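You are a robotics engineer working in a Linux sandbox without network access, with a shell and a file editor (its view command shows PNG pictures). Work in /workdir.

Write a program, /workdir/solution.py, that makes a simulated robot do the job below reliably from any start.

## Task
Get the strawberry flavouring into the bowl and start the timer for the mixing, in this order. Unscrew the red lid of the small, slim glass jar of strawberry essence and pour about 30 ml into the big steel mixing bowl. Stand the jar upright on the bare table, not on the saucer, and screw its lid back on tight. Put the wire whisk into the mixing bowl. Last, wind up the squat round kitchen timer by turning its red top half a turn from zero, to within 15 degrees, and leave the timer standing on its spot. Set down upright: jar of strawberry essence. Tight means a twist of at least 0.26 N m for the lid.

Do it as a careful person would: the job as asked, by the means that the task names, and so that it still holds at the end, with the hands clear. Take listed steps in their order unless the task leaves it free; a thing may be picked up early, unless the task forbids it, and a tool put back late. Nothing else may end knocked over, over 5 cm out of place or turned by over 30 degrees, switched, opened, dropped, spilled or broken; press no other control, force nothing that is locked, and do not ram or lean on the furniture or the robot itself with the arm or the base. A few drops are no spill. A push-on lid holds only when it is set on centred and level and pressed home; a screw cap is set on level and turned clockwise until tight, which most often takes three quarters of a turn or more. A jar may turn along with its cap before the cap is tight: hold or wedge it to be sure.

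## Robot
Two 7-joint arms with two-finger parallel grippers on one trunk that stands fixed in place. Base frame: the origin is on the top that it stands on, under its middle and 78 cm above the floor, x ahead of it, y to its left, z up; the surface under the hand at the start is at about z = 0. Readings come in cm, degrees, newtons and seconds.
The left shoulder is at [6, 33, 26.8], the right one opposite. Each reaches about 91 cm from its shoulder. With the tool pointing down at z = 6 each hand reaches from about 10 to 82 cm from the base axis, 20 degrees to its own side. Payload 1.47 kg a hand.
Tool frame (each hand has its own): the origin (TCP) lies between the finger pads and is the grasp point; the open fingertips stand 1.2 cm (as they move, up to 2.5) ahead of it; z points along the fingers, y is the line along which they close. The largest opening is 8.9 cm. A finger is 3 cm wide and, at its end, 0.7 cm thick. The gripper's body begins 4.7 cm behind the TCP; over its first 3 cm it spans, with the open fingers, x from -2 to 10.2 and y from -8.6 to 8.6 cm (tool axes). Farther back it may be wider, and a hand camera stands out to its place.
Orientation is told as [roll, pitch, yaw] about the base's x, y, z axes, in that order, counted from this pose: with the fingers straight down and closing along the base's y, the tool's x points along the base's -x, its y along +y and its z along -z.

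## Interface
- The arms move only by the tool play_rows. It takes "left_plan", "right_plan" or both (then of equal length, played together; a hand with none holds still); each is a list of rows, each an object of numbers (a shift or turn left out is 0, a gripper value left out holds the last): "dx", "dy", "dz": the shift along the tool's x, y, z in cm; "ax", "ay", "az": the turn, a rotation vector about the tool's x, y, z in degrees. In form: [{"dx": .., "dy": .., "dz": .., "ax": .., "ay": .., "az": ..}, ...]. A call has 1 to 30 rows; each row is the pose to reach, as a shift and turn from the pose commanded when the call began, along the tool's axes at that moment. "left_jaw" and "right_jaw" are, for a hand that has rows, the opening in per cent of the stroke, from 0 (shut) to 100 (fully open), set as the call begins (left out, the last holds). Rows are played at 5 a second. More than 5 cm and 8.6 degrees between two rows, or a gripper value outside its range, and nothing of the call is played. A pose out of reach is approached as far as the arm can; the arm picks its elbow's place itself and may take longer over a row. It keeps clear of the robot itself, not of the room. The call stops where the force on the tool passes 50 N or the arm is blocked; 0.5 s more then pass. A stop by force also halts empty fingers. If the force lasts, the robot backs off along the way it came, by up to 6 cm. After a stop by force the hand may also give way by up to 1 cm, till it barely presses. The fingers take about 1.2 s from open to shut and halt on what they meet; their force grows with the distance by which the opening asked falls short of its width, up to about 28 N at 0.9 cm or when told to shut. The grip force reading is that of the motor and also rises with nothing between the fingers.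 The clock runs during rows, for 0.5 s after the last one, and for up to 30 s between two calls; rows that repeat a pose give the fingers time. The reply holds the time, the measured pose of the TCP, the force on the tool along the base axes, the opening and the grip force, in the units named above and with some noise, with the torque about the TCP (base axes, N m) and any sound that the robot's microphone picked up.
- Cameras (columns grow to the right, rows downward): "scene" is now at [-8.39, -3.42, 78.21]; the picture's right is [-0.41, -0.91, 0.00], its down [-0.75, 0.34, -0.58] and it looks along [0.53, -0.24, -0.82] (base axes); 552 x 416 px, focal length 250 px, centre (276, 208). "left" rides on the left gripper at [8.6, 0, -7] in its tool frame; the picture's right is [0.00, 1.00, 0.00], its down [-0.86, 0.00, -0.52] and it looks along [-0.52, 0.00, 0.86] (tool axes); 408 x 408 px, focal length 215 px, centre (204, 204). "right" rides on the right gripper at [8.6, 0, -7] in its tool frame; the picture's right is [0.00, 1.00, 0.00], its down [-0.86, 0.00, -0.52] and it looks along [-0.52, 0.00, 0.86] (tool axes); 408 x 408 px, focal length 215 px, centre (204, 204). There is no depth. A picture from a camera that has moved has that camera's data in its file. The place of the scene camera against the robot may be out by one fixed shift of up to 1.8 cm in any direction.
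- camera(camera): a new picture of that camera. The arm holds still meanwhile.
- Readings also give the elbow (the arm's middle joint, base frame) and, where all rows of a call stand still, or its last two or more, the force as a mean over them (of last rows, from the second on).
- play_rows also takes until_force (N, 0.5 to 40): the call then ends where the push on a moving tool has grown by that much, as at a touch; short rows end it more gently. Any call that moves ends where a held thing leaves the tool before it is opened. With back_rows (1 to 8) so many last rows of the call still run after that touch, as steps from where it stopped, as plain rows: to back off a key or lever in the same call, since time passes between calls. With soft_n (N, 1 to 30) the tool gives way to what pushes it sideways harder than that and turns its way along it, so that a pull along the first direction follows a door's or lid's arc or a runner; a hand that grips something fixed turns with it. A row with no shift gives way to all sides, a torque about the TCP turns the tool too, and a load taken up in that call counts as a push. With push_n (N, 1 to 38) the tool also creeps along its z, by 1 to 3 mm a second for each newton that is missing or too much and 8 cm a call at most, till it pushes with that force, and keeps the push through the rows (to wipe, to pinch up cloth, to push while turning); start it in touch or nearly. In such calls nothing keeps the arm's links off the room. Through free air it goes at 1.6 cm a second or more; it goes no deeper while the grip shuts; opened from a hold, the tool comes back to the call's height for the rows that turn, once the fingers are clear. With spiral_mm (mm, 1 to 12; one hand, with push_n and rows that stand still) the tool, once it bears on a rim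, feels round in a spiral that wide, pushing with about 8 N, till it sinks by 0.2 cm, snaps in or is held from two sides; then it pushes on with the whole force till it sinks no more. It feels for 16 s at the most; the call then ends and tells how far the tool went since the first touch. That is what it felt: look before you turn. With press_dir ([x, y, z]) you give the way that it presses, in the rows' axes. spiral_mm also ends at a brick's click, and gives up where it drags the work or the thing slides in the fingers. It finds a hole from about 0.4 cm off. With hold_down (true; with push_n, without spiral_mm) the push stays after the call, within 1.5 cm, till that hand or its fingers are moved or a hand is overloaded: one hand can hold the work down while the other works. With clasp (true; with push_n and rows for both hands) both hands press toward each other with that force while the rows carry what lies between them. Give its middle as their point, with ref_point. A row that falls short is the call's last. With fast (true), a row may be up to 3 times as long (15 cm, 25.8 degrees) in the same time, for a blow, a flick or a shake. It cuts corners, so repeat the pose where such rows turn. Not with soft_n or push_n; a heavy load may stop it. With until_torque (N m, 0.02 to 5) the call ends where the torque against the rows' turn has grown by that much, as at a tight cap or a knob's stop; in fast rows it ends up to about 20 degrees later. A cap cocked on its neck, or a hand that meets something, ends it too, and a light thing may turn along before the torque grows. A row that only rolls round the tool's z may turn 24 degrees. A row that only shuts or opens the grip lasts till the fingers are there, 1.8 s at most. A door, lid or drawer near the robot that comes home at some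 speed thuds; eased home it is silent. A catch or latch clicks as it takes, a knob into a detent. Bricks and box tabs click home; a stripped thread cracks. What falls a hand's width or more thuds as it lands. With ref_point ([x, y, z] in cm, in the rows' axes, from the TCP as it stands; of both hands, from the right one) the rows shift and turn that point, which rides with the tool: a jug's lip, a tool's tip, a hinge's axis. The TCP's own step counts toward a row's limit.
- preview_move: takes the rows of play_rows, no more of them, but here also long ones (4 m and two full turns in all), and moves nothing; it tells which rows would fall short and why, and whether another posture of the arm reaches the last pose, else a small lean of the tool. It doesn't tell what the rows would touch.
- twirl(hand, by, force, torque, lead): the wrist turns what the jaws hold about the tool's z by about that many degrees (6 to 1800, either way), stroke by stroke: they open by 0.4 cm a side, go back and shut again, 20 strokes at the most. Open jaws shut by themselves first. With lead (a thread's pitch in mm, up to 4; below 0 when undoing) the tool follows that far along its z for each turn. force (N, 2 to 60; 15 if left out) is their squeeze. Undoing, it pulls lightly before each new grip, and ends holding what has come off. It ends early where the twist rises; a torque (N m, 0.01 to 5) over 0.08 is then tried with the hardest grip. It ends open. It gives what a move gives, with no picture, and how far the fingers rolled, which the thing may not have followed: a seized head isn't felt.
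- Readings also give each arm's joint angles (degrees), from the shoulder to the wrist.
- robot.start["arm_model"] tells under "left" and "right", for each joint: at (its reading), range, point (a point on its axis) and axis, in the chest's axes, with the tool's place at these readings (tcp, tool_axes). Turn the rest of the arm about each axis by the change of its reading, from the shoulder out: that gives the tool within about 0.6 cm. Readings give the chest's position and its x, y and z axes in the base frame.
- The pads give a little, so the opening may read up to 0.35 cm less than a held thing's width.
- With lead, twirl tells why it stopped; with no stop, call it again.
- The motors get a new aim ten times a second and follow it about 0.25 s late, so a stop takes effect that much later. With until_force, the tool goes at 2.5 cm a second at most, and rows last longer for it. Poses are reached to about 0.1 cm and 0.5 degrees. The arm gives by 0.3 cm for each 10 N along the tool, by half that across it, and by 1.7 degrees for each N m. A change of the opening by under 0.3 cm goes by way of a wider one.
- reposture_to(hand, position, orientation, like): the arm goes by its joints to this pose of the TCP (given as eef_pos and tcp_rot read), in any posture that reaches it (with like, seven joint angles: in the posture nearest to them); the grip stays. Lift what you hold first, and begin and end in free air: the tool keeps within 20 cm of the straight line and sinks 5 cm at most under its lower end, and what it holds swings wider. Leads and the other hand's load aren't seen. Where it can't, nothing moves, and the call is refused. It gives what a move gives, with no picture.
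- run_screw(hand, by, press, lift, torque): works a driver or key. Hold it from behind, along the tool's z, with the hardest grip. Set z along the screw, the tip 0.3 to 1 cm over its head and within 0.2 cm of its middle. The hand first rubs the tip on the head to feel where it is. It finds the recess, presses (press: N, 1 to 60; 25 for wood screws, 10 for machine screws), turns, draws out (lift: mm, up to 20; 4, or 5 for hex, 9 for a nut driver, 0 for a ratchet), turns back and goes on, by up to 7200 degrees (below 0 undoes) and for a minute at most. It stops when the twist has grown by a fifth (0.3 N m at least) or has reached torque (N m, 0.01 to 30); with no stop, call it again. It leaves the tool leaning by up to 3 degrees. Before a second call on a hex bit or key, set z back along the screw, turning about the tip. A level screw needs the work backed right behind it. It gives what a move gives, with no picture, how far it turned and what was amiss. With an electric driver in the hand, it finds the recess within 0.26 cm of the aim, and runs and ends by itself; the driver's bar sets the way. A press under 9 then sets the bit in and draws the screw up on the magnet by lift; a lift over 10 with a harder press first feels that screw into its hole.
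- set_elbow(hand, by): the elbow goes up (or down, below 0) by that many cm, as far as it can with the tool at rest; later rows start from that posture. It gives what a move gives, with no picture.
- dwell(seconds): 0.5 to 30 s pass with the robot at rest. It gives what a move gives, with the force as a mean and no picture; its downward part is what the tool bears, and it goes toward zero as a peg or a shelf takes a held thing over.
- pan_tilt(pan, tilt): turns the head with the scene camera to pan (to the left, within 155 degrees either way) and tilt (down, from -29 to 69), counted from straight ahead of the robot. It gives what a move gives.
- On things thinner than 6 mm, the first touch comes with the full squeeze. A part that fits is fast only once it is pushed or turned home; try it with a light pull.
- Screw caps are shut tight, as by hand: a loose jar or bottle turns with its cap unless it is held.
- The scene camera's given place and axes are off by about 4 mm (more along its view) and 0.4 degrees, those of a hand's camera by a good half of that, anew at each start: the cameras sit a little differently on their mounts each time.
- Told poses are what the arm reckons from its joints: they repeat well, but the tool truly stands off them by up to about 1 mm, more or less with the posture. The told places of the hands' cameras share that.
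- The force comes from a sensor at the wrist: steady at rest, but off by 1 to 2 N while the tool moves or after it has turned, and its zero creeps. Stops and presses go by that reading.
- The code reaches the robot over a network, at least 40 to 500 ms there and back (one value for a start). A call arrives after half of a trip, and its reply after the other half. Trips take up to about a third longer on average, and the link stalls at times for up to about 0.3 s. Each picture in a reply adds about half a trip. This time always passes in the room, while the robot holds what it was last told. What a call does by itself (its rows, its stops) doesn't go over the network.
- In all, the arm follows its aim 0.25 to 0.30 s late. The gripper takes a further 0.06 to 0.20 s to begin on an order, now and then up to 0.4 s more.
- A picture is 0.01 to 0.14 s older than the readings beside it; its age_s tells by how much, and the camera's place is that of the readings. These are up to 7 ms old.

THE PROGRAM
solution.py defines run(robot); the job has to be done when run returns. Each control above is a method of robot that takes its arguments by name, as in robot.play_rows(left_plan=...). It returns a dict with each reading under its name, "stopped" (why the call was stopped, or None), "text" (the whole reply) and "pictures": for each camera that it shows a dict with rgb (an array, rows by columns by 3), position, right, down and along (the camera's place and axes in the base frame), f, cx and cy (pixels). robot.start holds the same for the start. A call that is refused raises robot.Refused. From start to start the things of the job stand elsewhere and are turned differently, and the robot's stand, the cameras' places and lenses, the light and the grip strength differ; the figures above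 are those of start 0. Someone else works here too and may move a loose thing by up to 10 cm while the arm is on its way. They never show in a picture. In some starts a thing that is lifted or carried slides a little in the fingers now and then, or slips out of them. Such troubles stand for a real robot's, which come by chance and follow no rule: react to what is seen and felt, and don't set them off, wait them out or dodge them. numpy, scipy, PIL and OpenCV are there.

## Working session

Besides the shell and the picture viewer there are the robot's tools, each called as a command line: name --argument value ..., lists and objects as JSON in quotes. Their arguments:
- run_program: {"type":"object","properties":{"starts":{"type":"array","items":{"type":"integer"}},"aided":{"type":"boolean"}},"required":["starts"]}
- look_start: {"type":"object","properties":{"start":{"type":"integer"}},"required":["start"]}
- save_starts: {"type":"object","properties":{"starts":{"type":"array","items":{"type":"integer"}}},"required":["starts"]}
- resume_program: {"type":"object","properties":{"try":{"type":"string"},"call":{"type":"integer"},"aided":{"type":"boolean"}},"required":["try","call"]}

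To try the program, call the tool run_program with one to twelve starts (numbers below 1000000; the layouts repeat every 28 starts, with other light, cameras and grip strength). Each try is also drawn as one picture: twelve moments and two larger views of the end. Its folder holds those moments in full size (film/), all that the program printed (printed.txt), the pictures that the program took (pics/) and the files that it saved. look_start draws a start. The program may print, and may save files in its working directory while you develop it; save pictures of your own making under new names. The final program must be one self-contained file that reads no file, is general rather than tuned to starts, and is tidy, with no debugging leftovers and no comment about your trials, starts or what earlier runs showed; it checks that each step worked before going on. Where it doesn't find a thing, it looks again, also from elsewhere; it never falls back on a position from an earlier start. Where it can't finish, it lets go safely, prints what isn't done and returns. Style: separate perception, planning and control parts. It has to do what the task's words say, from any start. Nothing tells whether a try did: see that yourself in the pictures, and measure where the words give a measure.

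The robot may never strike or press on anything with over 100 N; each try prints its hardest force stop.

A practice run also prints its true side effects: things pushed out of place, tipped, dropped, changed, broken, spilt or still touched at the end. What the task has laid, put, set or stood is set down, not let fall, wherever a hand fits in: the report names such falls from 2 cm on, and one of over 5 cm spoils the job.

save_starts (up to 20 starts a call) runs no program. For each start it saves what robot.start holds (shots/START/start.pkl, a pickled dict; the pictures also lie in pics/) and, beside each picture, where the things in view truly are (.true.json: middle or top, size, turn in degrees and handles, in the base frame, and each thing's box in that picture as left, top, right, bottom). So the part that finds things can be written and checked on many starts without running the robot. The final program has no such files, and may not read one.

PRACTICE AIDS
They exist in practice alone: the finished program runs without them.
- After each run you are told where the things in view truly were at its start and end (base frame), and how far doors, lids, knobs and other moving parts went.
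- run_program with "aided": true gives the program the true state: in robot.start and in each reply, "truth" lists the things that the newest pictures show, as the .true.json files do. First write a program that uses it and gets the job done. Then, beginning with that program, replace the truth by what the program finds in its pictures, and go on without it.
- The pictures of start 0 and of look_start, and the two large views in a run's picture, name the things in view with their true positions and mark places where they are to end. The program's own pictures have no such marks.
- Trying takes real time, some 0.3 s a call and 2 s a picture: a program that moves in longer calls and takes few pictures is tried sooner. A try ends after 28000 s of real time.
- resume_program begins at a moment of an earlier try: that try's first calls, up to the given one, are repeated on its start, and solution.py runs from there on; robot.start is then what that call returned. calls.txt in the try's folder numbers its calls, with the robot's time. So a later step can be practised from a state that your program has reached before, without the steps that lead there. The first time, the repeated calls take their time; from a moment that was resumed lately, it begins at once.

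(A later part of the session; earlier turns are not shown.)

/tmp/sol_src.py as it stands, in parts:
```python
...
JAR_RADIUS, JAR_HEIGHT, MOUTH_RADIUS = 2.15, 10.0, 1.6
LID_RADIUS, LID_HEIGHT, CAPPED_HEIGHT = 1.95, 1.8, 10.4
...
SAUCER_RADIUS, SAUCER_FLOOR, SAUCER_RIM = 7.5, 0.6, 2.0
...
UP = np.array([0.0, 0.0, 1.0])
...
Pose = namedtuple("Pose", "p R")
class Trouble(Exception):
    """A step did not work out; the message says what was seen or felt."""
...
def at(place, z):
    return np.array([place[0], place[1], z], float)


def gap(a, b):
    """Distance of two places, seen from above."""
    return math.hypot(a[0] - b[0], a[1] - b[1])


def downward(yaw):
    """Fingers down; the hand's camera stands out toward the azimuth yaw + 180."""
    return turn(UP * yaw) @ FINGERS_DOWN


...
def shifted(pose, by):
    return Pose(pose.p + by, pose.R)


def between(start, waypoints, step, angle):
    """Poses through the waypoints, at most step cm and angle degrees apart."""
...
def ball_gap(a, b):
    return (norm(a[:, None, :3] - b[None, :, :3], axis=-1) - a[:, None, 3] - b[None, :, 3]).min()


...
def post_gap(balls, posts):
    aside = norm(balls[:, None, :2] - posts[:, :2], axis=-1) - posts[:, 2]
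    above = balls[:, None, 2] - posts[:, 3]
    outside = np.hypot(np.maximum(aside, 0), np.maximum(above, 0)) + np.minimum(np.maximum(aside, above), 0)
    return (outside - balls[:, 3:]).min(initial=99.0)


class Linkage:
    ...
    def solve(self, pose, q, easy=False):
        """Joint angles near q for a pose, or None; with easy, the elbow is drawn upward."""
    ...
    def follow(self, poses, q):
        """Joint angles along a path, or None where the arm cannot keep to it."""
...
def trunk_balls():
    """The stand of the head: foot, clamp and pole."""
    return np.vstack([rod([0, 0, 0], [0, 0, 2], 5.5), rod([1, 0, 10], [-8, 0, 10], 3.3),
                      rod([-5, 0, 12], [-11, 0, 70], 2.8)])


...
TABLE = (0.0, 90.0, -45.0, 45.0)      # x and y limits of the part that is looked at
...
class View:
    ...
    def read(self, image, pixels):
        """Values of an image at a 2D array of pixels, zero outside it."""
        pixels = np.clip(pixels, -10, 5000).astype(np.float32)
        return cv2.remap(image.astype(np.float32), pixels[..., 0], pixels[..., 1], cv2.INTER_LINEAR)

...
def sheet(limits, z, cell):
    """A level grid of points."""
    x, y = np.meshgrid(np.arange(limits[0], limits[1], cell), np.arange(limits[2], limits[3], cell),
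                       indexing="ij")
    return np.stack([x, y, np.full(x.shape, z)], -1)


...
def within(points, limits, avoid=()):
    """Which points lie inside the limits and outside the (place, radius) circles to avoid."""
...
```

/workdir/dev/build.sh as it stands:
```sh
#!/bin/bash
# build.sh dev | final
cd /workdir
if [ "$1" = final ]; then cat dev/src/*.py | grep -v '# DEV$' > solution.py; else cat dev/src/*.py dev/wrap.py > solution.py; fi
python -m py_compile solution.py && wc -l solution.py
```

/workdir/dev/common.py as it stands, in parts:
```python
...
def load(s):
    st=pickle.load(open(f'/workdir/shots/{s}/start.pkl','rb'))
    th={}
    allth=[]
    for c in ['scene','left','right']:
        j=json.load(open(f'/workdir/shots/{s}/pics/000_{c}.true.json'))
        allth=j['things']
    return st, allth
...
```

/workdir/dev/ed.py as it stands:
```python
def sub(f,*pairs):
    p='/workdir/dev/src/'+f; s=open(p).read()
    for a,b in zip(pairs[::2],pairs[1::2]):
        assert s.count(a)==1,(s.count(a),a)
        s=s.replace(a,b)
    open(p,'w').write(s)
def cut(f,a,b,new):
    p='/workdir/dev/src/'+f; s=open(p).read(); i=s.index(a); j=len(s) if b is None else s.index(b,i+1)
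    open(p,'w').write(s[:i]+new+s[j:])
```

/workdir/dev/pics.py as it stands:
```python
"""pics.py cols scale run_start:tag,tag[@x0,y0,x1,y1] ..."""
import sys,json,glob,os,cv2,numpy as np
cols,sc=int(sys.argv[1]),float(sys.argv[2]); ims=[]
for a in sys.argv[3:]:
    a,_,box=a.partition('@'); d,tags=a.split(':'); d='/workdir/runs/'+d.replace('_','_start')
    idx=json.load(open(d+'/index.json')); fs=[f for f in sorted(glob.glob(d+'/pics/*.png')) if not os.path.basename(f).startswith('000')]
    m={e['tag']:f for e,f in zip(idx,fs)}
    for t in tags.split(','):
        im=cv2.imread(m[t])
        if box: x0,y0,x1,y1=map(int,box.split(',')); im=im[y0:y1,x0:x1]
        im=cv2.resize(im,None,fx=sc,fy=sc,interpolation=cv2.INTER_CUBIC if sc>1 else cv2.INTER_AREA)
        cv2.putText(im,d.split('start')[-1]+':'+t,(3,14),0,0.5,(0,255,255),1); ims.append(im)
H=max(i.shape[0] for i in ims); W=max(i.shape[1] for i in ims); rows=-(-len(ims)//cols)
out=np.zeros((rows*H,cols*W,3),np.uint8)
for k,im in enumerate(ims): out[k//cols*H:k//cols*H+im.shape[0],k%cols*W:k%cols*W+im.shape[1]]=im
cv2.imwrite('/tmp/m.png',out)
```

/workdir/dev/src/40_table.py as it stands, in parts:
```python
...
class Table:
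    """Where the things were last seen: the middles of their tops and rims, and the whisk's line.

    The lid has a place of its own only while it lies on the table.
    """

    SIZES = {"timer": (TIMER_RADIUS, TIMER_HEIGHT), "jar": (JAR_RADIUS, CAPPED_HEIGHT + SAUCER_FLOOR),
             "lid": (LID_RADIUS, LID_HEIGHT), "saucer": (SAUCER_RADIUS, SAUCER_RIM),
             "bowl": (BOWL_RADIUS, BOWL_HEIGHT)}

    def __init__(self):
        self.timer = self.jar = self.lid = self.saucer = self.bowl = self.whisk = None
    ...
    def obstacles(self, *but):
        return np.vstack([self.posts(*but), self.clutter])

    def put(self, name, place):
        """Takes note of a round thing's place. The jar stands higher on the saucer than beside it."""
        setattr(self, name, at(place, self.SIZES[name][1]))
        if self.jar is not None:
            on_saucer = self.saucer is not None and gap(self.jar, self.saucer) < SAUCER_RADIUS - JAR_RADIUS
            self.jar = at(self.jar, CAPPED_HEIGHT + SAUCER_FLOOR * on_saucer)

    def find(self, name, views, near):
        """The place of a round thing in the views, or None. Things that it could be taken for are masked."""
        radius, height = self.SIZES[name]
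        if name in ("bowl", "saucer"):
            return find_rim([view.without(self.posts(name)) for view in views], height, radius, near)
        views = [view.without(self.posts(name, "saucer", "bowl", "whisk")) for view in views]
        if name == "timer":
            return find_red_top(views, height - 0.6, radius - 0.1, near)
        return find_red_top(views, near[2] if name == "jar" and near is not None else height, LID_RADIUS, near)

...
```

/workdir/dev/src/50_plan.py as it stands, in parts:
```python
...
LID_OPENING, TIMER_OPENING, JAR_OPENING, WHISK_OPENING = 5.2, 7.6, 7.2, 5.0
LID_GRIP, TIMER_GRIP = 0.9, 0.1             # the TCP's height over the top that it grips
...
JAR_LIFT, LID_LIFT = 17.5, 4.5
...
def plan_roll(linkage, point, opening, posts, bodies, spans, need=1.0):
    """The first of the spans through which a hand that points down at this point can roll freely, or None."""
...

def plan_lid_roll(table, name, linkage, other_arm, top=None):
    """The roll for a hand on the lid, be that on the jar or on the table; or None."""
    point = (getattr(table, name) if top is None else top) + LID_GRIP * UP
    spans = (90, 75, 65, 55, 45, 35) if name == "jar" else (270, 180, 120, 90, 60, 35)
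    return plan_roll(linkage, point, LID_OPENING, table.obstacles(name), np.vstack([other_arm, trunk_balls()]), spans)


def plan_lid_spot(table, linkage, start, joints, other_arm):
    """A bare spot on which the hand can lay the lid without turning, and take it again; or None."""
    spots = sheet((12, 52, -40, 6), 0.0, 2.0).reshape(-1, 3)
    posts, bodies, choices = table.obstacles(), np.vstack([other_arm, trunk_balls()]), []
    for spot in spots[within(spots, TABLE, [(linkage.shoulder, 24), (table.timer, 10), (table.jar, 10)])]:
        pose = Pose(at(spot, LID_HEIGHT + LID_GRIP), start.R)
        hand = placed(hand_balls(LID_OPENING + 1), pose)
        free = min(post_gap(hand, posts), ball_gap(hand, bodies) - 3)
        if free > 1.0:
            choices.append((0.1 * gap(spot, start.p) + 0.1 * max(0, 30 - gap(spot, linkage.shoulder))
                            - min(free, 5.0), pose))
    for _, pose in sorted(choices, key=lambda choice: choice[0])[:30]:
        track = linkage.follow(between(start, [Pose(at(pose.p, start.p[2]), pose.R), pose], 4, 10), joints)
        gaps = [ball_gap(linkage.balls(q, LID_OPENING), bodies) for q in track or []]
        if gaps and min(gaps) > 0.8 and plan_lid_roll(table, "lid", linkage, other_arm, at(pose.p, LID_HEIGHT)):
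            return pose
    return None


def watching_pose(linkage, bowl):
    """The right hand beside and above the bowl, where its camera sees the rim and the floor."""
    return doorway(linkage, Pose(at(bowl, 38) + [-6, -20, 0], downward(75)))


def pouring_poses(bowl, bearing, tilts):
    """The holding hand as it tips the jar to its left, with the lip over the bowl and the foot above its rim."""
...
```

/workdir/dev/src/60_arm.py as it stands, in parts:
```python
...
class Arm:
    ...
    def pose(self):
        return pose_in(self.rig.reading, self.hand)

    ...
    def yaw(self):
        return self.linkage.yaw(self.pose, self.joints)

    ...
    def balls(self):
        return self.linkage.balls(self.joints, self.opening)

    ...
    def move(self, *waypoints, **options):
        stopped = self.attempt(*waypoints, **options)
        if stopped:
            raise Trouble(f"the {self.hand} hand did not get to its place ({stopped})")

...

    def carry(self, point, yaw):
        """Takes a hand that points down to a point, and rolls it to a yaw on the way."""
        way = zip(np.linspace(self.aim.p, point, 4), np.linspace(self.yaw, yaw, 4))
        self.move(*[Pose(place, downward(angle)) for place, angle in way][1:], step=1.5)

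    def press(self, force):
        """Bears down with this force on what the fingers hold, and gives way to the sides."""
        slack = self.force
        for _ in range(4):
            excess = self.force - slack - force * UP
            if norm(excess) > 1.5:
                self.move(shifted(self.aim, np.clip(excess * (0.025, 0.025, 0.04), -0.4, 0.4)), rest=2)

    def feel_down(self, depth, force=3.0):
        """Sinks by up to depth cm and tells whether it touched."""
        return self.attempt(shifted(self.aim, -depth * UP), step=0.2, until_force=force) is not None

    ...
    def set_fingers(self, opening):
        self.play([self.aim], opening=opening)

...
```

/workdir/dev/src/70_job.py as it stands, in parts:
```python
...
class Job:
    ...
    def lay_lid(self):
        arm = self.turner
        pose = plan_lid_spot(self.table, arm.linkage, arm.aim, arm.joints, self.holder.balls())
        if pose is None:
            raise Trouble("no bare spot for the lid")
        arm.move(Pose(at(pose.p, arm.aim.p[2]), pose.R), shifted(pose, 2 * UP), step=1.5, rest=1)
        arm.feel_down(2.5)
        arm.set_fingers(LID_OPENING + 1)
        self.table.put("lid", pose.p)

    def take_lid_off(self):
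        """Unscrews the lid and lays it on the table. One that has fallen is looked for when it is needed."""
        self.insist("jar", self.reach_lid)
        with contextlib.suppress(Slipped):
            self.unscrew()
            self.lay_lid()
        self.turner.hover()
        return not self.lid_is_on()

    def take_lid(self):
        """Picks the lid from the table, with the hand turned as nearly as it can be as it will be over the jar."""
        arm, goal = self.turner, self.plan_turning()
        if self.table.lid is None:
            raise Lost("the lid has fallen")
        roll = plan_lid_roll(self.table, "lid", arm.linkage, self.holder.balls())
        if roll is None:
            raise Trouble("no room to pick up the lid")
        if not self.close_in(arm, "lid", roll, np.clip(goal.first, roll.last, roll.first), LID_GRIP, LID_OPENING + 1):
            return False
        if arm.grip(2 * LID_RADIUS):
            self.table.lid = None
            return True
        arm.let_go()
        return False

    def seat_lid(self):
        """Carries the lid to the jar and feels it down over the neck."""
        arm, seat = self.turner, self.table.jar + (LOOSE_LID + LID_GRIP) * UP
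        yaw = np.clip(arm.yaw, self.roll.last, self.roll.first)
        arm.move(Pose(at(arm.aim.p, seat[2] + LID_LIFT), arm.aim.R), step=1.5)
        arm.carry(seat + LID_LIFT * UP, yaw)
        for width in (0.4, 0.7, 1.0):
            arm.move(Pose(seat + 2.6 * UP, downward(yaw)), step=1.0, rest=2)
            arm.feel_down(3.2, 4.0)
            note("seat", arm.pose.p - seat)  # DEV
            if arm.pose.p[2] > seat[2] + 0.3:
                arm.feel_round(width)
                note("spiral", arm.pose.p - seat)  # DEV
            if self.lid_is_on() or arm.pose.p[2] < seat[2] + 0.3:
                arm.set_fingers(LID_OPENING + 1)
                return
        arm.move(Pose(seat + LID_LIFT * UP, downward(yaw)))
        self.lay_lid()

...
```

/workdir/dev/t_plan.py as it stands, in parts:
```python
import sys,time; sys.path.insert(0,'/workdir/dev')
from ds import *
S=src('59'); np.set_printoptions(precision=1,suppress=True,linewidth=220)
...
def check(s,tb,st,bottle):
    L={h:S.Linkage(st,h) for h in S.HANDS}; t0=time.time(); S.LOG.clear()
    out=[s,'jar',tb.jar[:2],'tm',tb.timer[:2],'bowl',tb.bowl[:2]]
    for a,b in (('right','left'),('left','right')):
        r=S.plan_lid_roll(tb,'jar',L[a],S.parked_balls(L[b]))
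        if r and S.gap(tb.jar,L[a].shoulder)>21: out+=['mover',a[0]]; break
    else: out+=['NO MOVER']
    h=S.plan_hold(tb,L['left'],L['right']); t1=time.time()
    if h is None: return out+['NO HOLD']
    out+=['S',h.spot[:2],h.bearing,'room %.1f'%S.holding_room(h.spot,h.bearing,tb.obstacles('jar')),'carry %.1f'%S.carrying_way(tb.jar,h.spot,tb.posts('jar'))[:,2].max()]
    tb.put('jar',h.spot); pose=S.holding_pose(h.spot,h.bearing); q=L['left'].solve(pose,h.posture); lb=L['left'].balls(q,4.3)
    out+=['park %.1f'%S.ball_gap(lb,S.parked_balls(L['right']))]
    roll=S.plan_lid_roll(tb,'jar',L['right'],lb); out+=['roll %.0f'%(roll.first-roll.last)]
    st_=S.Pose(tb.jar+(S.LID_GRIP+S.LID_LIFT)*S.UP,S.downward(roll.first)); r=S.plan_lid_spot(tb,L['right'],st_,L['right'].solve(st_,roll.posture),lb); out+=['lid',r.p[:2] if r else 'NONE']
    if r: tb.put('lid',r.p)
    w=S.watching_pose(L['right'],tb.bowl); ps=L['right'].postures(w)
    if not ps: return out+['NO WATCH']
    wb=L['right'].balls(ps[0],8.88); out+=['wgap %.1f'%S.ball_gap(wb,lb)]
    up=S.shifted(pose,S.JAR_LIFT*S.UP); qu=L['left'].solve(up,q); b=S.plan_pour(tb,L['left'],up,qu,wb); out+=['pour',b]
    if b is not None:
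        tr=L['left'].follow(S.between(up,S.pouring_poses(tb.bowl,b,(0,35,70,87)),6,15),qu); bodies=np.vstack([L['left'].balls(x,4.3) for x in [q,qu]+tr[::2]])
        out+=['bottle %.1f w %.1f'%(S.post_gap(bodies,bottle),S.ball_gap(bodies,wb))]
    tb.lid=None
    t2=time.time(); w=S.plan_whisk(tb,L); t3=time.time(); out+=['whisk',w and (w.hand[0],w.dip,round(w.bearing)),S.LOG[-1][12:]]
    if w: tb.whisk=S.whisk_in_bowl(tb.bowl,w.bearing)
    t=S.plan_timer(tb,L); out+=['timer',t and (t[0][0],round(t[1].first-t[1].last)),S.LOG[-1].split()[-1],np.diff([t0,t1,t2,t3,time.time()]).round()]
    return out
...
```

```bash
cd /workdir; grep -v "    T " runs/014_start70/log.txt | cut -c1-140 | head -60; ls runs/014_start70; python -c "
import json
for t in json.load(open('shots/0/pics/000_scene.true.json'))['things']: print(t)"
```

```text
  . STEP find the things
1 1.8 repo  L [22.0,20.06,37.99] [0.0,-0.3,0.2] w8.87 g0.1 F[0.1,0.1,0.1] M[-0.01,0.02,0.01] q[40,-51,0,132,0,99,-140]
2 2.8 play {'left_jaw': 100.0} L [21.95,19.94,37.97] [0.0,0.0,-0.3] w8.87 g0.0 F[-0.3,0.0,0.0] M[0.0,-0.04,0.0] q[40,-51,0,131,0,100,-140]
3 4.1 repo  R [21.99,-19.97,37.97] [0.2,-0.2,0.1] w8.87 g0.0 F[-0.1,0.1,0.0] M[-0.01,-0.02,0.0] q[40,-51,0,132,0,99,-140]
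4 5.2 play {'right_jaw': 100.0} R [22.07,-20.0,38.04] [-0.2,0.0,0.1] w8.87 g0.0 F[0.1,-0.1,-0.1] M[0.01,0.01,0.01] q[40,-51,0,131,0,100,-140
5 pic left
6 pic right
7 pic scene
8 9.9 repo  L [52.01,13.97,38.05] [0.1,8.0,170.2] w8.87 g0.0 F[-0.2,-0.2,-0.6] M[0.11,-0.03,0.07] q[21,-2,2,96,-2,78,14]
9 11.0 play {'left_jaw': 100.0} L [52.02,14.05,37.9] [0.0,8.0,170.1] w8.87 g0.1 F[0.1,-0.5,-0.6] M[0.16,0.0,0.09] q[21,-2,2,97,-2,78,14]
10 14.8 repo  R [54.05,-18.03,37.96] [-0.2,7.9,-170.3] w8.87 g0.1 F[0.1,0.1,0.1] M[-0.01,-0.1,0.02] q[17,-1,0,95,-1,78,8]
11 15.8 play {'right_jaw': 100.0} R [53.92,-17.96,38.01] [0.1,8.4,-169.7] w8.87 g0.0 F[-0.2,-0.1,0.0] M[0.01,-0.15,0.02] q[17,-2,1,96,-1,77,
12 pic left
13 pic right
  . red top 5.30 [35.5  -5.75  5.3 ] 0.89
  . red top 11.00 [ 30.  -25.5  11. ] 0.64
  . rim 7.50 [ 30.1 -25.4   2. ] 0.51 0.3028293
  . rim 12.90 [ 54.  -17.8  12.5] 0.59 0.24507122
  . whisk [47.59  8.84  1.4 ] 8 1.45
  . STEP unscrew the lid
14 28.0 repo  L [39.73,36.7,37.14] [-0.4,-0.1,179.2] w8.87 g0.1 F[-0.2,-0.6,-0.1] M[0.18,-0.01,0.07] q[76,-53,-46,115,-37,105,33]
  . roll [ 30.  -25.5  11.9] 90 196.87 5.92
15 30.1 repo  R [29.96,-25.52,34.01] [0.0,0.2,-118.0] w8.87 g0.0 F[0.1,0.3,0.2] M[-0.04,-0.06,0.01] q[17,-45,0,135,0,89,-45]
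16 31.8 play {'right_jaw': 69.82} R [30.02,-25.49,20.99] [0.1,-0.1,-118.1] w6.21 g0.0 F[-0.1,0.1,0.0] M[-0.01,-0.12,0.02] q[17,-45,0,157,0,6
17 pic right
  . fit top [ 29.99 -25.9   11.  ] -0.12 0.01 43
18 34.1 play  R [30.0,-25.48,20.94] [0.4,-0.2,151.8] w6.21 g0.1 F[-0.12,0.14,-0.03] M[0.01,-0.12,0.02] q[-5,-47,19,156,14,70,32]
19 pic right
  . fit top [ 29.82 -25.97  11.  ] -0.14 0.01 43
  . centred jar [ 29.87 -25.85  11.  ] 0.13
20 36.1 play  R [29.86,-25.92,14.66] [0.4,-0.3,151.9] w6.21 g0.1 F[0.0,0.2,0.3] M[-0.02,-0.11,0.01] q[-5,-43,22,165,18,58,30]
21 pic right
  . fit top [ 29.88 -25.95  11.  ] -0.17 0.01 43
22 38.6 play {'until_force': 6} R [29.86,-25.91,11.74] [0.4,-0.2,151.9] w6.21 g0.0 F[-0.01,-0.28,-0.15] M[0.03,-0.03,0.0] q[-4,-39,24,168,19
  . roll [14.  -2.5 11.3] 75 377.67 1.30
  . hold [14.  -2.5  0. ] -160 0 75.00 3.46
23 41.7 play {'right_jaw': 0.0} R [29.85,-25.9,11.74] [0.4,0.1,151.9] w3.92 g27.3 F[-0.04,-0.17,-0.08] M[0.02,-0.02,0.0] q[-4,-40,24,168,19,
24 46.7 play  R [14.04,-2.52,14.4] [0.1,-0.3,151.9] w3.92 g27.7 F[0.3,-0.3,-2.0] M[0.05,0.04,-0.01] q[16,-43,57,152,41,62,71]
25 51.2 play {'until_force': 3.0} R [14.06,-2.52,11.14] [0.1,-0.3,151.9] w3.92 g26.9 F[0.0,0.0,-1.8] M[0.0,0.0,0.01] q[14,-38,63,154,43,54,7
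    STOP stopped in row 19 (right hand): the force on the tool changed by as much as was asked; the commanded pose now lies on the row's lin
26 52.5 play {'right_jaw': 69.82} R [14.06,-2.51,11.15] [0.1,-0.3,151.9] w6.21 g0.0 F[-0.11,0.01,-0.42] M[0.0,-0.01,0.01] q[14,-38,63,154,43
27 54.0 play  R [14.04,-2.53,21.0] [0.0,0.2,151.8] w6.21 g0.0 F[0.1,-0.1,0.0] M[0.01,0.0,0.0] q[18,-47,48,145,34,73,72]
28 55.6 play  R [13.95,-2.46,33.98] [0.1,0.1,151.8] w6.21 g0.1 F[-0.1,0.1,-0.3] M[-0.02,-0.02,0.0] q[16,-46,38,126,26,92,75]
29 58.1 repo  R [39.78,-36.76,37.19] [0.3,-0.2,-179.2] w6.21 g0.0 F[-0.1,0.3,0.2] M[-0.04,-0.03,0.0] q[76,-53,-46,115,-37,105,33]
30 62.2 repo  L [17.55,-1.26,34.0] [-0.7,77.9,19.0] w8.87 g0.1 F[-0.3,0.0,0.5] M[0.02,-0.06,-0.03] q[39,-1,-5,124,58,112,-133]
31 63.5 play {'left_jaw': 81.08} L [17.53,-1.12,26.21] [0.7,78.1,20.9] w7.19 g0.0 F[-0.2,-0.4,0.3] M[0.03,-0.04,-0.08] q[39,6,-4,128,56,105,
32 65.2 play  L [17.51,-1.1,14.18] [0.8,78.1,21.0] w7.19 g0.1 F[-0.2,-0.3,0.3] M[0.02,-0.03,-0.07] q[34,22,2,129,55,94,-155]
33 pic left
  . fit top [13.88 -2.29 10.4 ] -0.13 0.01 43
34 69.9 play {'until_force': 8} L [17.51,-1.11,5.19] [0.9,78.1,21.1] w7.19 g0.1 F[-0.1,0.0,0.1] M[0.0,-0.02,0.01] q[36,36,2,124,55,88,-163]
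35 pic left
  . fit top [14.03 -2.25 10.4 ] -0.12 0.01 43
36 72.5 play {'until_force': 8} L [14.65,-2.1,5.16] [0.9,78.0,21.1] w7.19 g0.0 F[-0.1,-0.03,-0.06] M[-0.01,0.01,-0.01] q[37,35,4,128,58,85,-
37 74.5 play {'left_jaw': 0.0} L [14.67,-2.1,5.16] [1.1,78.1,21.3] w4.21 g27.6 F[0.02,-0.01,0.17] M[0.01,0.02,0.01] q[37,35,4,128,58,85,-164
38 pic left
  . roll [14.  -2.5 11.3] 75 377.67 1.29
39 79.6 repo  R [13.97,-2.5,33.98] [-0.2,-0.3,55.3] w6.21 g0.0 F[0.5,0.3,0.0] M[-0.07,0.22,-0.03] q[75,-32,0,128,0,84,-160]
40 81.3 play {'right_jaw': 58.56} R [13.92,-2.58,21.02] [0.2,0.3,55.2] w5.19 g0.0 F[0.2,-0.1,-0.2] M[-0.01,0.19,-0.03] q[75,-30,0,148,0,62,-
41 pic right
  . fit top [13.93 -2.32 10.4 ] -0.10 0.01 43
calls.txt
film
film.png
index.json
log.txt
pics
printed.txt
solution.py
{'name': 'jar of strawberry essence', 'centre': [30.0, -24.1, 5.6], 'size': [4.3, 4.3, 10.0], 'yaw': -90.0, 'tilt': 0, 'foot_top_z': [0.6, 10.6], 'box': [278, 224, 291, 242]}
{'name': 'steel mixing bowl', 'centre': [54.0, -16.1, 6.3], 'size': [26.0, 25.6, 12.5], 'yaw': -90.0, 'tilt': 0, 'foot_top_z': [0.0, 12.5], 'box': [198, 149, 272, 210]}
{'name': 'work table', 'top': [32.0, 25.0, 0.0], 'size': [146.0, 86.0], 'yaw': -90.0}
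{'name': 'whisk', 'centre': [55.0, 11.1, 2.7], 'size': [28.9, 5.6, 5.3], 'yaw': 0.0, 'tilt': 0, 'foot_top_z': [0.0, 5.3], 'handles': [[47.0, 10.9, 1.4]], 'box': [154, 184, 179, 248]}
{'name': 'dial', 'centre': [13.1, -4.0, 4.8], 'moves': 'turns', 'axis': [0.0, 0.0, -1.0], 'pivot': [13.1, -4.0, 3.9], 'now': 0.0, 'shut_open': [0.0, 355.0], 'box': [234, 292, 257, 316]}
{'name': 'lid', 'centre': [30.0, -24.1, 10.1], 'size': [3.9, 3.9, 1.8], 'yaw': -90.0, 'tilt': 0, 'foot_top_z': [9.2, 11.0], 'box': [279, 216, 291, 229]}
{'name': 'lid', 'centre': [70.5, 16.9, 26.8], 'size': [3.7, 3.7, 1.8], 'yaw': -90.0, 'tilt': 0, 'foot_top_z': [25.9, 27.7]}
{'name': 'rose', 'centre': [39.8, -36.2, 4.0], 'size': [5.3, 5.2, 6.8], 'yaw': -90.0, 'tilt': 2, 'foot_top_z': [0.5, 7.5], 'box': [294, 189, 311, 203]}
{'name': 'leafy cutting', 'centre': [39.9, -39.3, 4.3], 'size': [10.0, 18.6, 7.6], 'yaw': -90.0, 'tilt': 1, 'foot_top_z': [0.4, 8.2], 'box': [290, 175, 330, 212]}
{'name': 'sieve', 'centre': [36.6, 24.5, 2.7], 'size': [35.8, 19.7, 4.5], 'yaw': -146.0, 'tilt': 0, 'foot_top_z': [0.4, 5.0], 'handles': [[25.9, 17.1, 4.6]], 'box': [83, 233, 175, 304]}
{'name': 'saucer', 'centre': [30.0, -24.1, 1.0], 'size': [15.0, 14.8, 2.0], 'yaw': -90.0, 'tilt': 0, 'foot_top_z': [0.0, 2.0], 'box': [262, 217, 306, 255]}
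{'name': 'glass plate', 'centre': [41.2, 26.3, 1.1], 'size': [20.8, 20.8, 2.1], 'yaw': -90.0, 'tilt': 0, 'foot_top_z': [0.0, 2.1], 'box': [92, 234, 161, 296]}
```

```bash
cd /workdir; rm -f /tmp/m.png; python dev/pics.py 2 1.6 014_70:21,41,13,7
```

```text
(no output)
```

View /tmp/m.png

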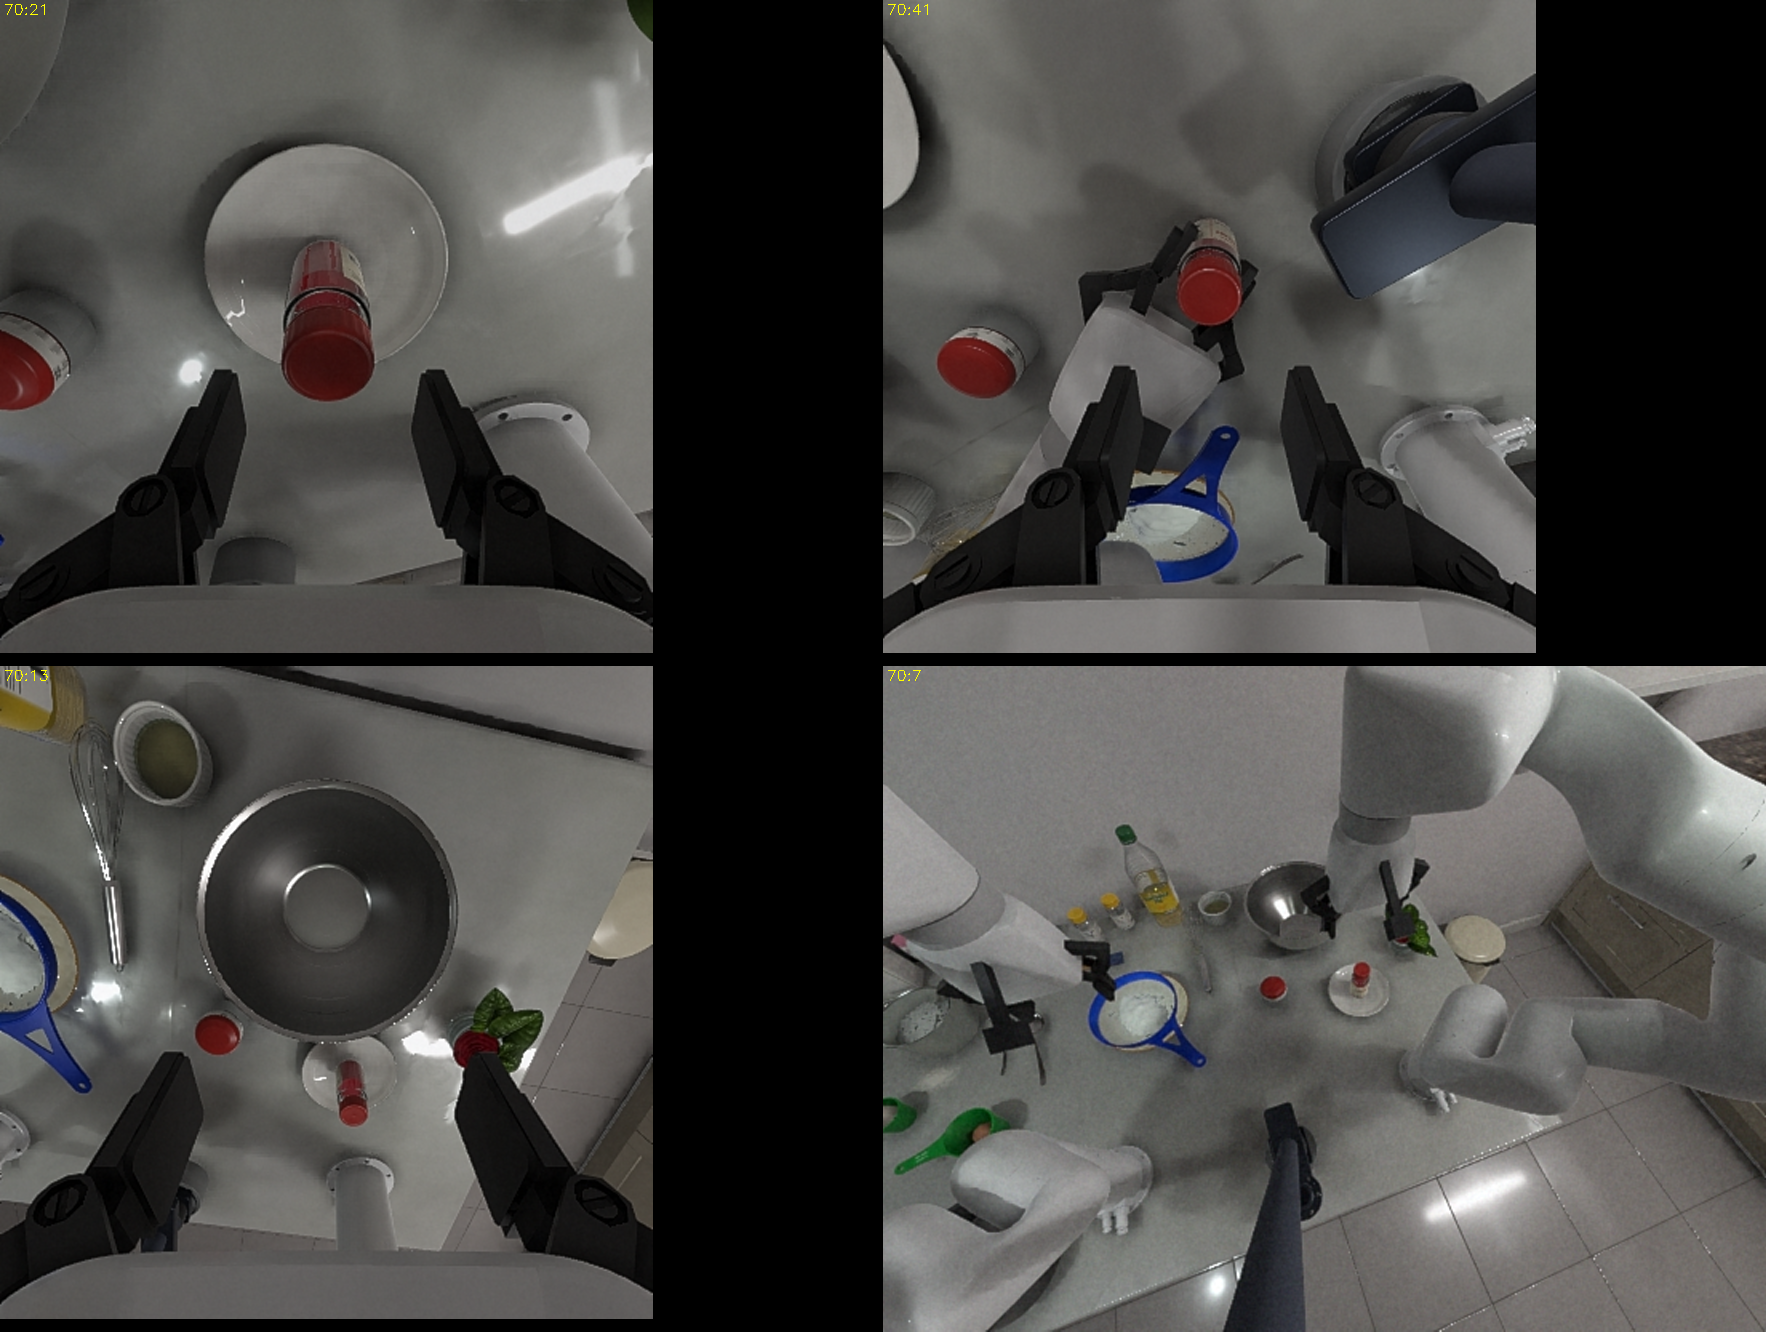

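```bash
cd /workdir/dev; cat ed.py; python - <<'E'
import sys; sys.path.insert(0,'/workdir/dev')
from ed import *
sub('40_table.py','''        """Takes note of a round thing's place. The jar stands higher on the saucer than beside it."""
        setattr(self, name, at(place, self.SIZES[name][1]))
        if self.jar is not None:
            on_saucer = self.saucer is not None and gap(self.jar, self.saucer) < SAUCER_RADIUS - JAR_RADIUS
            self.jar = at(self.jar, CAPPED_HEIGHT + SAUCER_FLOOR * on_saucer)
''','''        """Takes note of a round thing's place. The jar and its lid stand higher on the saucer than beside it."""
        setattr(self, name, at(place, self.SIZES[name][1]))
        if self.jar is not None:
            self.jar = at(self.jar, self.floor(self.jar) + CAPPED_HEIGHT)
        if self.lid is not None:
            self.lid = at(self.lid, self.floor(self.lid) + LID_HEIGHT)

    def floor(self, place):
        """The height at which a small thing stands at this place."""
        return SAUCER_FLOOR * (self.saucer is not None and gap(place, self.saucer) < SAUCER_RADIUS - JAR_RADIUS)
''',
'''near[2] if name == "jar" and near is not None else height''','''height if near is None else near[2]''',
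'''    The lid has a place of its own only while it lies on the table.''','''    The lid has a place of its own only while it is laid aside.''')
cut('50_plan.py','def plan_lid_roll(','def watching_pose(','''def plan_lid_roll(table, name, linkage, other_arm, top=None):
    """The roll for a hand on the lid, be that on the jar or laid aside; or None."""
    point = (getattr(table, name) if top is None else top) + LID_GRIP * UP
    spans = (90, 75, 65, 55, 45, 35) if name == "jar" else (270, 180, 120, 90, 60, 35)
    posts = table.obstacles(name, "saucer" if table.floor(point) else name)
    return plan_roll(linkage, point, LID_OPENING, posts, np.vstack([other_arm, trunk_balls()]), spans)


def sweeping(start, first, end, last):
    """Poses of a hand that points down as it goes from place to place and from yaw to yaw."""
    return [Pose(place, downward(yaw)) for place, yaw in zip(np.linspace(start, end, 5), np.linspace(first, last, 5))]


def plan_lid_spot(table, linkage, start, joints, other_arm):
    """The way to above a spot for the lid, on the empty saucer or else on the bare table; or None."""
    posts, bodies = table.obstacles(), np.vstack([other_arm, trunk_balls()])
    spots = sheet((12, 52, -36, 6), 0.0, 3.0).reshape(-1, 3)
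    spots = [spot for spot in spots[within(spots, TABLE, [(linkage.shoulder, 23), (table.jar, 10)])]
             if post_gap(np.array([[*spot, LID_RADIUS]]), posts) > 3.5]
    first = linkage.yaw(start, joints)
    for spot in [table.saucer] + sorted(spots, key=partial(gap, start.p))[:30]:
        roll = plan_lid_roll(table, "lid", linkage, other_arm, at(spot, table.floor(spot) + LID_HEIGHT))
        if roll:
            last = np.clip(first, roll.last + 15, roll.first - 15)
            way = sweeping(start.p, first, at(spot, start.p[2]), last)
            track = linkage.follow(between(start, way, 4, 10), joints)
            if track and min(ball_gap(linkage.balls(q, LID_OPENING), bodies) for q in track) > 0.8:
                return way
    return None


''')
cut('60_arm.py','    def carry(self','    def press(self','')
sub('70_job.py','''        pose = plan_lid_spot(self.table, arm.linkage, arm.aim, arm.joints, self.holder.balls())
        if pose is None:
            raise Trouble("no bare spot for the lid")
        arm.move(Pose(at(pose.p, arm.aim.p[2]), pose.R), shifted(pose, 2 * UP), step=1.5, rest=1)
        arm.feel_down(2.5)
        arm.set_fingers(LID_OPENING + 1)
        self.table.put("lid", pose.p)
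''','''        way = plan_lid_spot(self.table, arm.linkage, arm.aim, arm.joints, self.holder.balls())
        if way is None:
            raise Trouble("no free spot for the lid")
        spot, R = way[-1]
        arm.move(*way, Pose(at(spot, LID_HEIGHT + LID_GRIP + 2.5), R), step=1.5, rest=1)
        arm.feel_down(3.0)
        arm.set_fingers(LID_OPENING + 1)
        self.table.put("lid", spot)
''','''        arm.move(Pose(at(arm.aim.p, seat[2] + LID_LIFT), arm.aim.R), step=1.5)
        arm.carry(seat + LID_LIFT * UP, yaw)
''','''        arm.move(*sweeping(at(arm.aim.p, seat[2] + LID_LIFT), arm.yaw, seat + LID_LIFT * UP, yaw), step=1.5)
''','''"""Unscrews the lid and lays it on the table. One''','''"""Unscrews the lid and lays it aside. One''',
'''"""Picks the lid from the table, with the hand turned as nearly as it can be as it will be over the jar."""''','''"""Picks the lid up, with the hand turned as nearly as it can be as it will be over the jar."""''')
s=open('t_plan.py').read()
s=s.replace("""out+=['lid',r.p[:2] if r else 'NONE']
    if r: tb.put('lid',r.p)""","""out+=['lid',('saucer' if tb.floor(r[-1].p) else r[-1].p[:2]) if r else 'NONE']
    if r:
        tb.put('lid',r[-1].p); r2=S.plan_lid_roll(tb,'lid',L['right'],lb); y=np.clip(roll.first,r2.last,r2.first); y2=np.clip(y,roll.last,roll.first)
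        way=S.sweeping(S.at(tb.lid,16.05),y,S.at(tb.jar,16.05),y2); q0=np.array(r2.posture); q0[6]+=L['right'].sense*(y-r2.first)
        tr=L['right'].follow(S.between(way[0],way,3,7),L['right'].solve(way[0],q0)); out+=['span %.0f back %s'%(r2.first-r2.last, tr and '%.1f'%min(S.ball_gap(L['right'].balls(x,4),np.vstack([lb,S.trunk_balls()])) for x in tr))]""")
open('t_plan.py','w').write(s)
E
export OMP_NUM_THREADS=1; (python t_plan.py $(seq 0 13) > /tmp/a.txt 2>&1 &) ; sleep 2; python t_plan.py $(seq 14 27) > /tmp/b.txt 2>&1; sleep 10; cat /tmp/a.txt /tmp/b.txt | sed 's/jar.* S / /; s/wgap.*//'
```

```text
def sub(f,*pairs):
    p='/workdir/dev/src/'+f; s=open(p).read()
    for a,b in zip(pairs[::2],pairs[1::2]):
        assert s.count(a)==1,(s.count(a),a)
        s=s.replace(a,b)
    open(p,'w').write(s)
def cut(f,a,b,new):
    p='/workdir/dev/src/'+f; s=open(p).read(); i=s.index(a); j=len(s) if b is None else s.index(b,i+1)
    open(p,'w').write(s[:i]+new+s[j:])
0  [27.5 -4. ] -160 room 3.3 carry 3.2 park 25.2 roll 55 lid saucer span 270 back 1.6 
1  [23. -4.] -150 room 3.8 carry 3.2 park 22.9 roll 55 lid saucer span 270 back 1.6 
2  [14.   0.5] -160 room 2.7 carry 7.1 park 23.1 roll 75 lid saucer span 270 back 0.9 
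3  [32.  -2.5] -160 room 3.9 carry 3.2 park 29.3 roll 55 lid saucer span 270 back 1.8 
4  [27.5 -7. ] -160 room 4.7 carry 3.2 park 23.0 roll 55 lid saucer span 270 back 1.5 
5  [23.  -2.5] -160 room 3.8 carry 3.2 park 23.9 roll 65 lid saucer span 270 back 1.2 
6  [32.  -2.5] -160 room 4.0 carry 3.2 park 29.3 roll 55 lid saucer span 270 back 1.6 
7  [27.5 -8.5] -160 room 4.3 carry 3.2 park 21.9 roll 45 lid saucer span 270 back 1.8 
8  [ 35.  -11.5] -120 room 1.8 carry 3.2 park 25.6 roll 45 lid saucer span 120 back 1.5 
9  [24.5 -7. ] -160 room 3.5 carry 3.2 park 21.0 roll 55 lid saucer span 270 back 1.7 
10  [14.   0.5] -160 room 3.1 carry 3.2 park 23.1 roll 75 lid saucer span 270 back 0.7 
11  [ 35.  -14.5] -110 room 3.0 carry 3.2 park 23.4 roll 55 lid saucer span 120 back 1.7 
12  [33.5  0.5] -160 room 0.8 carry 3.2 park 32.5 roll 55 lid saucer span 270 back 1.5 
13  [ 45.5 -11.5] -120 room 2.7 carry 3.2 park 29.6 roll 45 lid saucer span 180 back 1.8 
14  [14. -7.] -150 room 2.9 carry 3.2 park 16.1 roll 65 lid saucer span 270 back 1.1 
15  [ 33.5 -14.5] -120 room 1.0 carry 3.2 park 22.5 roll 45 lid saucer span 180 back 1.6 
16  [17. -4.] -170 room 4.0 carry 3.2 park 19.7 roll 75 lid saucer span 270 back 0.9 
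17  [ 38. -16.] -110 room 3.1 carry 3.2 park 25.1 roll 55 lid saucer span 120 back 1.8 
18  [17. -1.] -160 room 3.6 carry 3.2 park 22.6 roll 75 lid saucer span 270 back 0.8 
19  [24.5 -7. ] -170 room 4.2 carry 3.2 park 20.8 roll 65 lid saucer span 270 back 1.8 
20  [21.5  0.5] -180 room 3.5 carry 3.2 park 25.5 roll 90 lid [12. -3.] span 60 back 1.6 
21  [45.5 -8.5] -110 room 2.9 carry 3.2 park 32.1 roll 55 lid saucer span 120 back 1.7 
22  [30.5 -4. ] -160 room 3.7 carry 3.2 park 27.2 roll 55 lid saucer span 270 back 1.5 
23  [23. -4.] -150 room 3.8 carry 3.2 park 22.9 roll 55 lid saucer span 270 back 1.6 
24  [23.  -5.5] -160 room 4.4 carry 3.2 park 21.3 roll 55 lid saucer span 270 back 1.8 
25  [24.5 -1. ] -150 room 3.7 carry 3.2 park 26.2 roll 55 lid saucer span 270 back 1.7 
26  [14. -4.] -160 room 3.9 carry 3.2 park 18.8 roll 75 lid saucer span 270 back 0.5 
27  [33.5 -7. ] -150 room 3.6 carry 3.2 park 27.7 roll 35 lid saucer span 270 back 1.6 
```

```bash
cd /workdir; dev/build.sh dev
```

```text
1665 solution.py
```

run_program --starts '[80,76,75,77]' --aided true

```text
start 80: the program ran to its end; ended at 246 s after 109 calls; force stops 0; side effects: none; picture: runs/015_start80/film.png
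truly, at the start (base frame, cm): jar of strawberry essence middle [26.1, -23.0, 5.6], turned -90.0 degrees; steel mixing bowl middle [61.2, -20.6, 6.3], turned -90.0 degrees; work table top [32.0, 20.0, 0.0], turned -90.0 degrees; whisk middle [51.1, 12.2, 2.7], turned 0.0 degrees; dial middle [41.2, -12.2, 4.8], turned to 0.0 degrees (shut 0.0, open 355.0); lid middle [26.1, -23.0, 10.1], turned -90.0 degrees; lid middle [66.6, 18.0, 26.8], turned -90.0 degrees; kitchen timer middle [41.2, -12.2, 1.7], turned 159.0 degrees; saucer middle [26.1, -23.0, 1.0], turned -90.0 degrees; sunflower oil bottle middle [66.6, 18.0, 13.7], turned -90.0 degrees; rose middle [39.8, -41.2, 4.0], turned -90.0 degrees; sieve middle [32.8, 25.6, 2.7], turned -146.0 degrees; dish of oil middle [63.1, 5.0, 2.3], turned -90.0 degrees; leafy cutting middle [39.9, -44.3, 4.3], turned -90.0 degrees; glass plate middle [37.4, 27.4, 1.1], turned -90.0 degrees; small glass middle [40.0, -42.0, 2.3], turned -90.0 degrees
truly, at the end (base frame, cm): jar of strawberry essence middle [23.1, -5.5, 5.0], turned -90.0 degrees; steel mixing bowl middle [61.2, -20.6, 6.3], turned -90.0 degrees; work table top [32.0, 20.0, 0.0], turned -90.0 degrees; whisk middle [51.1, 12.2, 2.7], turned 0.0 degrees; dial middle [41.2, -12.2, 4.8], turned to 0.0 degrees (shut 0.0, open 355.0); rose middle [39.8, -41.2, 4.0], turned -90.0 degrees; leafy cutting middle [39.9, -44.3, 4.3], turned -90.0 degrees; small glass middle [40.0, -42.0, 2.3], turned -90.0 degrees; kitchen timer middle [41.2, -12.2, 1.7], turned 159.0 degrees; lid middle [26.0, -22.6, 1.5], turned 114.0 degrees; saucer middle [26.1, -23.0, 1.0], turned -90.0 degrees
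truly, parts that move: dial turns from 0 (shut) to 355 (open) degrees: 0 at the start, 0 to 0 on the way, 0 at the end
Stopped: the open jar does not stand before the hand. Not done: stand the jar; screw the lid on; put the whisk into the bowl; wind the timer.

start 76: the program ran to its end; ended at 212 s after 106 calls; force stops 0; side effects: none; picture: runs/015_start76/film.png
truly, at the start (base frame, cm): jar of strawberry essence middle [35.0, -14.8, 5.6], turned -90.0 degrees; steel mixing bowl middle [70.8, -7.1, 6.3], turned -83.0 degrees; work table top [37.0, 25.0, 0.0], turned -90.0 degrees; whisk middle [60.0, 20.4, 2.7], turned 0.0 degrees; dial middle [42.7, 10.9, 4.8], turned to 0.0 degrees (shut 0.0, open 355.0); lid middle [35.0, -14.8, 10.1], turned -90.0 degrees; lid middle [75.5, 26.2, 26.8], turned -90.0 degrees; kitchen timer middle [42.7, 10.9, 1.7], turned -178.0 degrees; saucer middle [35.0, -14.8, 1.0], turned -90.0 degrees; sieve middle [41.7, 33.8, 2.7], turned -146.0 degrees; rose middle [44.8, -36.2, 4.0], turned -90.0 degrees; glass plate middle [46.2, 35.6, 1.1], turned -90.0 degrees; leafy cutting middle [44.9, -39.3, 4.3], turned -90.0 degrees; small glass middle [45.0, -37.0, 2.3], turned -90.0 degrees; sunflower oil bottle middle [75.5, 26.2, 13.7], turned -90.0 degrees
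truly, at the end (base frame, cm): jar of strawberry essence middle [21.6, 0.5, 5.0], turned -86.0 degrees; steel mixing bowl middle [70.8, -7.1, 6.3], turned -83.0 degrees; work table top [37.0, 25.0, 0.0], turned -90.0 degrees; whisk middle [60.0, 20.4, 2.7], turned 0.0 degrees; dial middle [42.7, 10.9, 4.8], turned to 0.0 degrees (shut 0.0, open 355.0); rose middle [44.8, -36.2, 4.0], turned -90.0 degrees; leafy cutting middle [44.9, -39.3, 4.3], turned -90.0 degrees; lid middle [11.9, -2.9, 0.9], turned 144.0 degrees; small glass middle [45.0, -37.0, 2.3], turned -90.0 degrees; saucer middle [35.0, -14.8, 1.0], turned -90.0 degrees; kitchen timer middle [42.7, 10.9, 1.7], turned -178.0 degrees
truly, parts that move: dial turns from 0 (shut) to 355 (open) degrees: 0 at the start, 0 to 0 on the way, 0 at the end
Stopped: the open jar does not stand before the hand. Not done: stand the jar; screw the lid on; put the whisk into the bowl; wind the timer.

start 75: the program ran to its end; ended at 238 s after 111 calls; force stops 0; side effects: none; picture: runs/015_start75/film.png
truly, at the start (base frame, cm): jar of strawberry essence middle [26.8, -23.0, 5.6], turned -90.0 degrees; steel mixing bowl middle [60.9, -22.2, 6.3], turned -89.0 degrees; work table top [32.0, 20.0, 0.0], turned -90.0 degrees; whisk middle [51.7, 12.2, 2.7], turned 0.0 degrees; dial middle [7.6, -19.2, 4.8], turned to 0.0 degrees (shut 0.0, open 355.0); lid middle [26.8, -23.0, 10.1], turned -90.0 degrees; lid middle [67.3, 18.0, 26.8], turned -90.0 degrees; sieve middle [33.4, 25.6, 2.7], turned -146.0 degrees; glass plate middle [38.0, 27.4, 1.1], turned -90.0 degrees; rose middle [39.8, -41.2, 4.0], turned -90.0 degrees
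truly, at the end (base frame, cm): jar of strawberry essence middle [24.7, -7.0, 5.0], turned -91.0 degrees; steel mixing bowl middle [60.9, -22.2, 6.3], turned -89.0 degrees; work table top [32.0, 20.0, 0.0], turned -90.0 degrees; whisk middle [51.7, 12.2, 2.7], turned 0.0 degrees; dial middle [7.6, -19.2, 4.8], turned to 0.0 degrees (shut 0.0, open 355.0); rose middle [39.8, -41.2, 4.0], turned -90.0 degrees; leafy cutting middle [39.9, -44.3, 4.3], turned -90.0 degrees; small glass middle [40.0, -42.0, 2.3], turned -90.0 degrees; lid middle [26.9, -22.8, 1.5], turned 165.0 degrees; saucer middle [26.8, -23.0, 1.0], turned -90.0 degrees; kitchen timer middle [7.6, -19.2, 1.7], turned -23.0 degrees
truly, parts that move: dial turns from 0 (shut) to 355 (open) degrees: 0 at the start, 0 to 0 on the way, 0 at the end
Stopped: the open jar does not stand before the hand. Not done: stand the jar; screw the lid on; put the whisk into the bowl; wind the timer.

start 77: the program ran to its end; ended at 209 s after 109 calls; force stops 0; side effects: none; picture: runs/015_start77/film.png
truly, at the start (base frame, cm): jar of strawberry essence middle [35.0, -15.6, 5.6], turned -90.0 degrees; steel mixing bowl middle [69.3, -12.0, 6.3], turned 29.0 degrees; work table top [37.0, 25.0, 0.0], turned -90.0 degrees; whisk middle [60.0, 19.6, 2.7], turned 0.0 degrees; dial middle [26.4, 2.4, 4.8], turned to 0.0 degrees (shut 0.0, open 355.0); lid middle [35.0, -15.6, 10.1], turned -90.0 degrees; kitchen timer middle [26.4, 2.4, 1.7], turned -49.0 degrees; saucer middle [35.0, -15.6, 1.0], turned -90.0 degrees; lid middle [75.5, 25.4, 26.8], turned -90.0 degrees; rose middle [44.8, -36.2, 4.0], turned -90.0 degrees; sieve middle [41.7, 32.9, 2.7], turned -146.0 degrees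; leafy cutting middle [44.9, -39.3, 4.3], turned -90.0 degrees; glass plate middle [46.2, 34.7, 1.1], turned -90.0 degrees
truly, at the end (base frame, cm): jar of strawberry essence middle [45.5, -8.6, 5.0], turned -91.0 degrees; steel mixing bowl middle [69.3, -12.0, 6.3], turned 29.0 degrees; work table top [37.0, 25.0, 0.0], turned -90.0 degrees; whisk middle [60.0, 19.6, 2.7], turned 0.0 degrees; dial middle [26.4, 2.4, 4.8], turned to 0.0 degrees (shut 0.0, open 355.0); rose middle [44.8, -36.2, 4.0], turned -90.0 degrees; leafy cutting middle [44.9, -39.3, 4.3], turned -90.0 degrees; lid middle [34.7, -15.5, 1.5], turned -176.0 degrees; small glass middle [45.0, -37.0, 2.3], turned -90.0 degrees; saucer middle [35.0, -15.6, 1.0], turned -90.0 degrees; kitchen timer middle [26.4, 2.4, 1.7], turned -49.0 degrees; dish of oil middle [72.0, 12.4, 2.3], turned -90.0 degrees
truly, parts that move: dial turns from 0 (shut) to 355 (open) degrees: 0 at the start, 0 to 0 on the way, 0 at the end
Stopped: the open jar does not stand before the hand. Not done: stand the jar; screw the lid on; put the whisk into the bowl; wind the timer.
```

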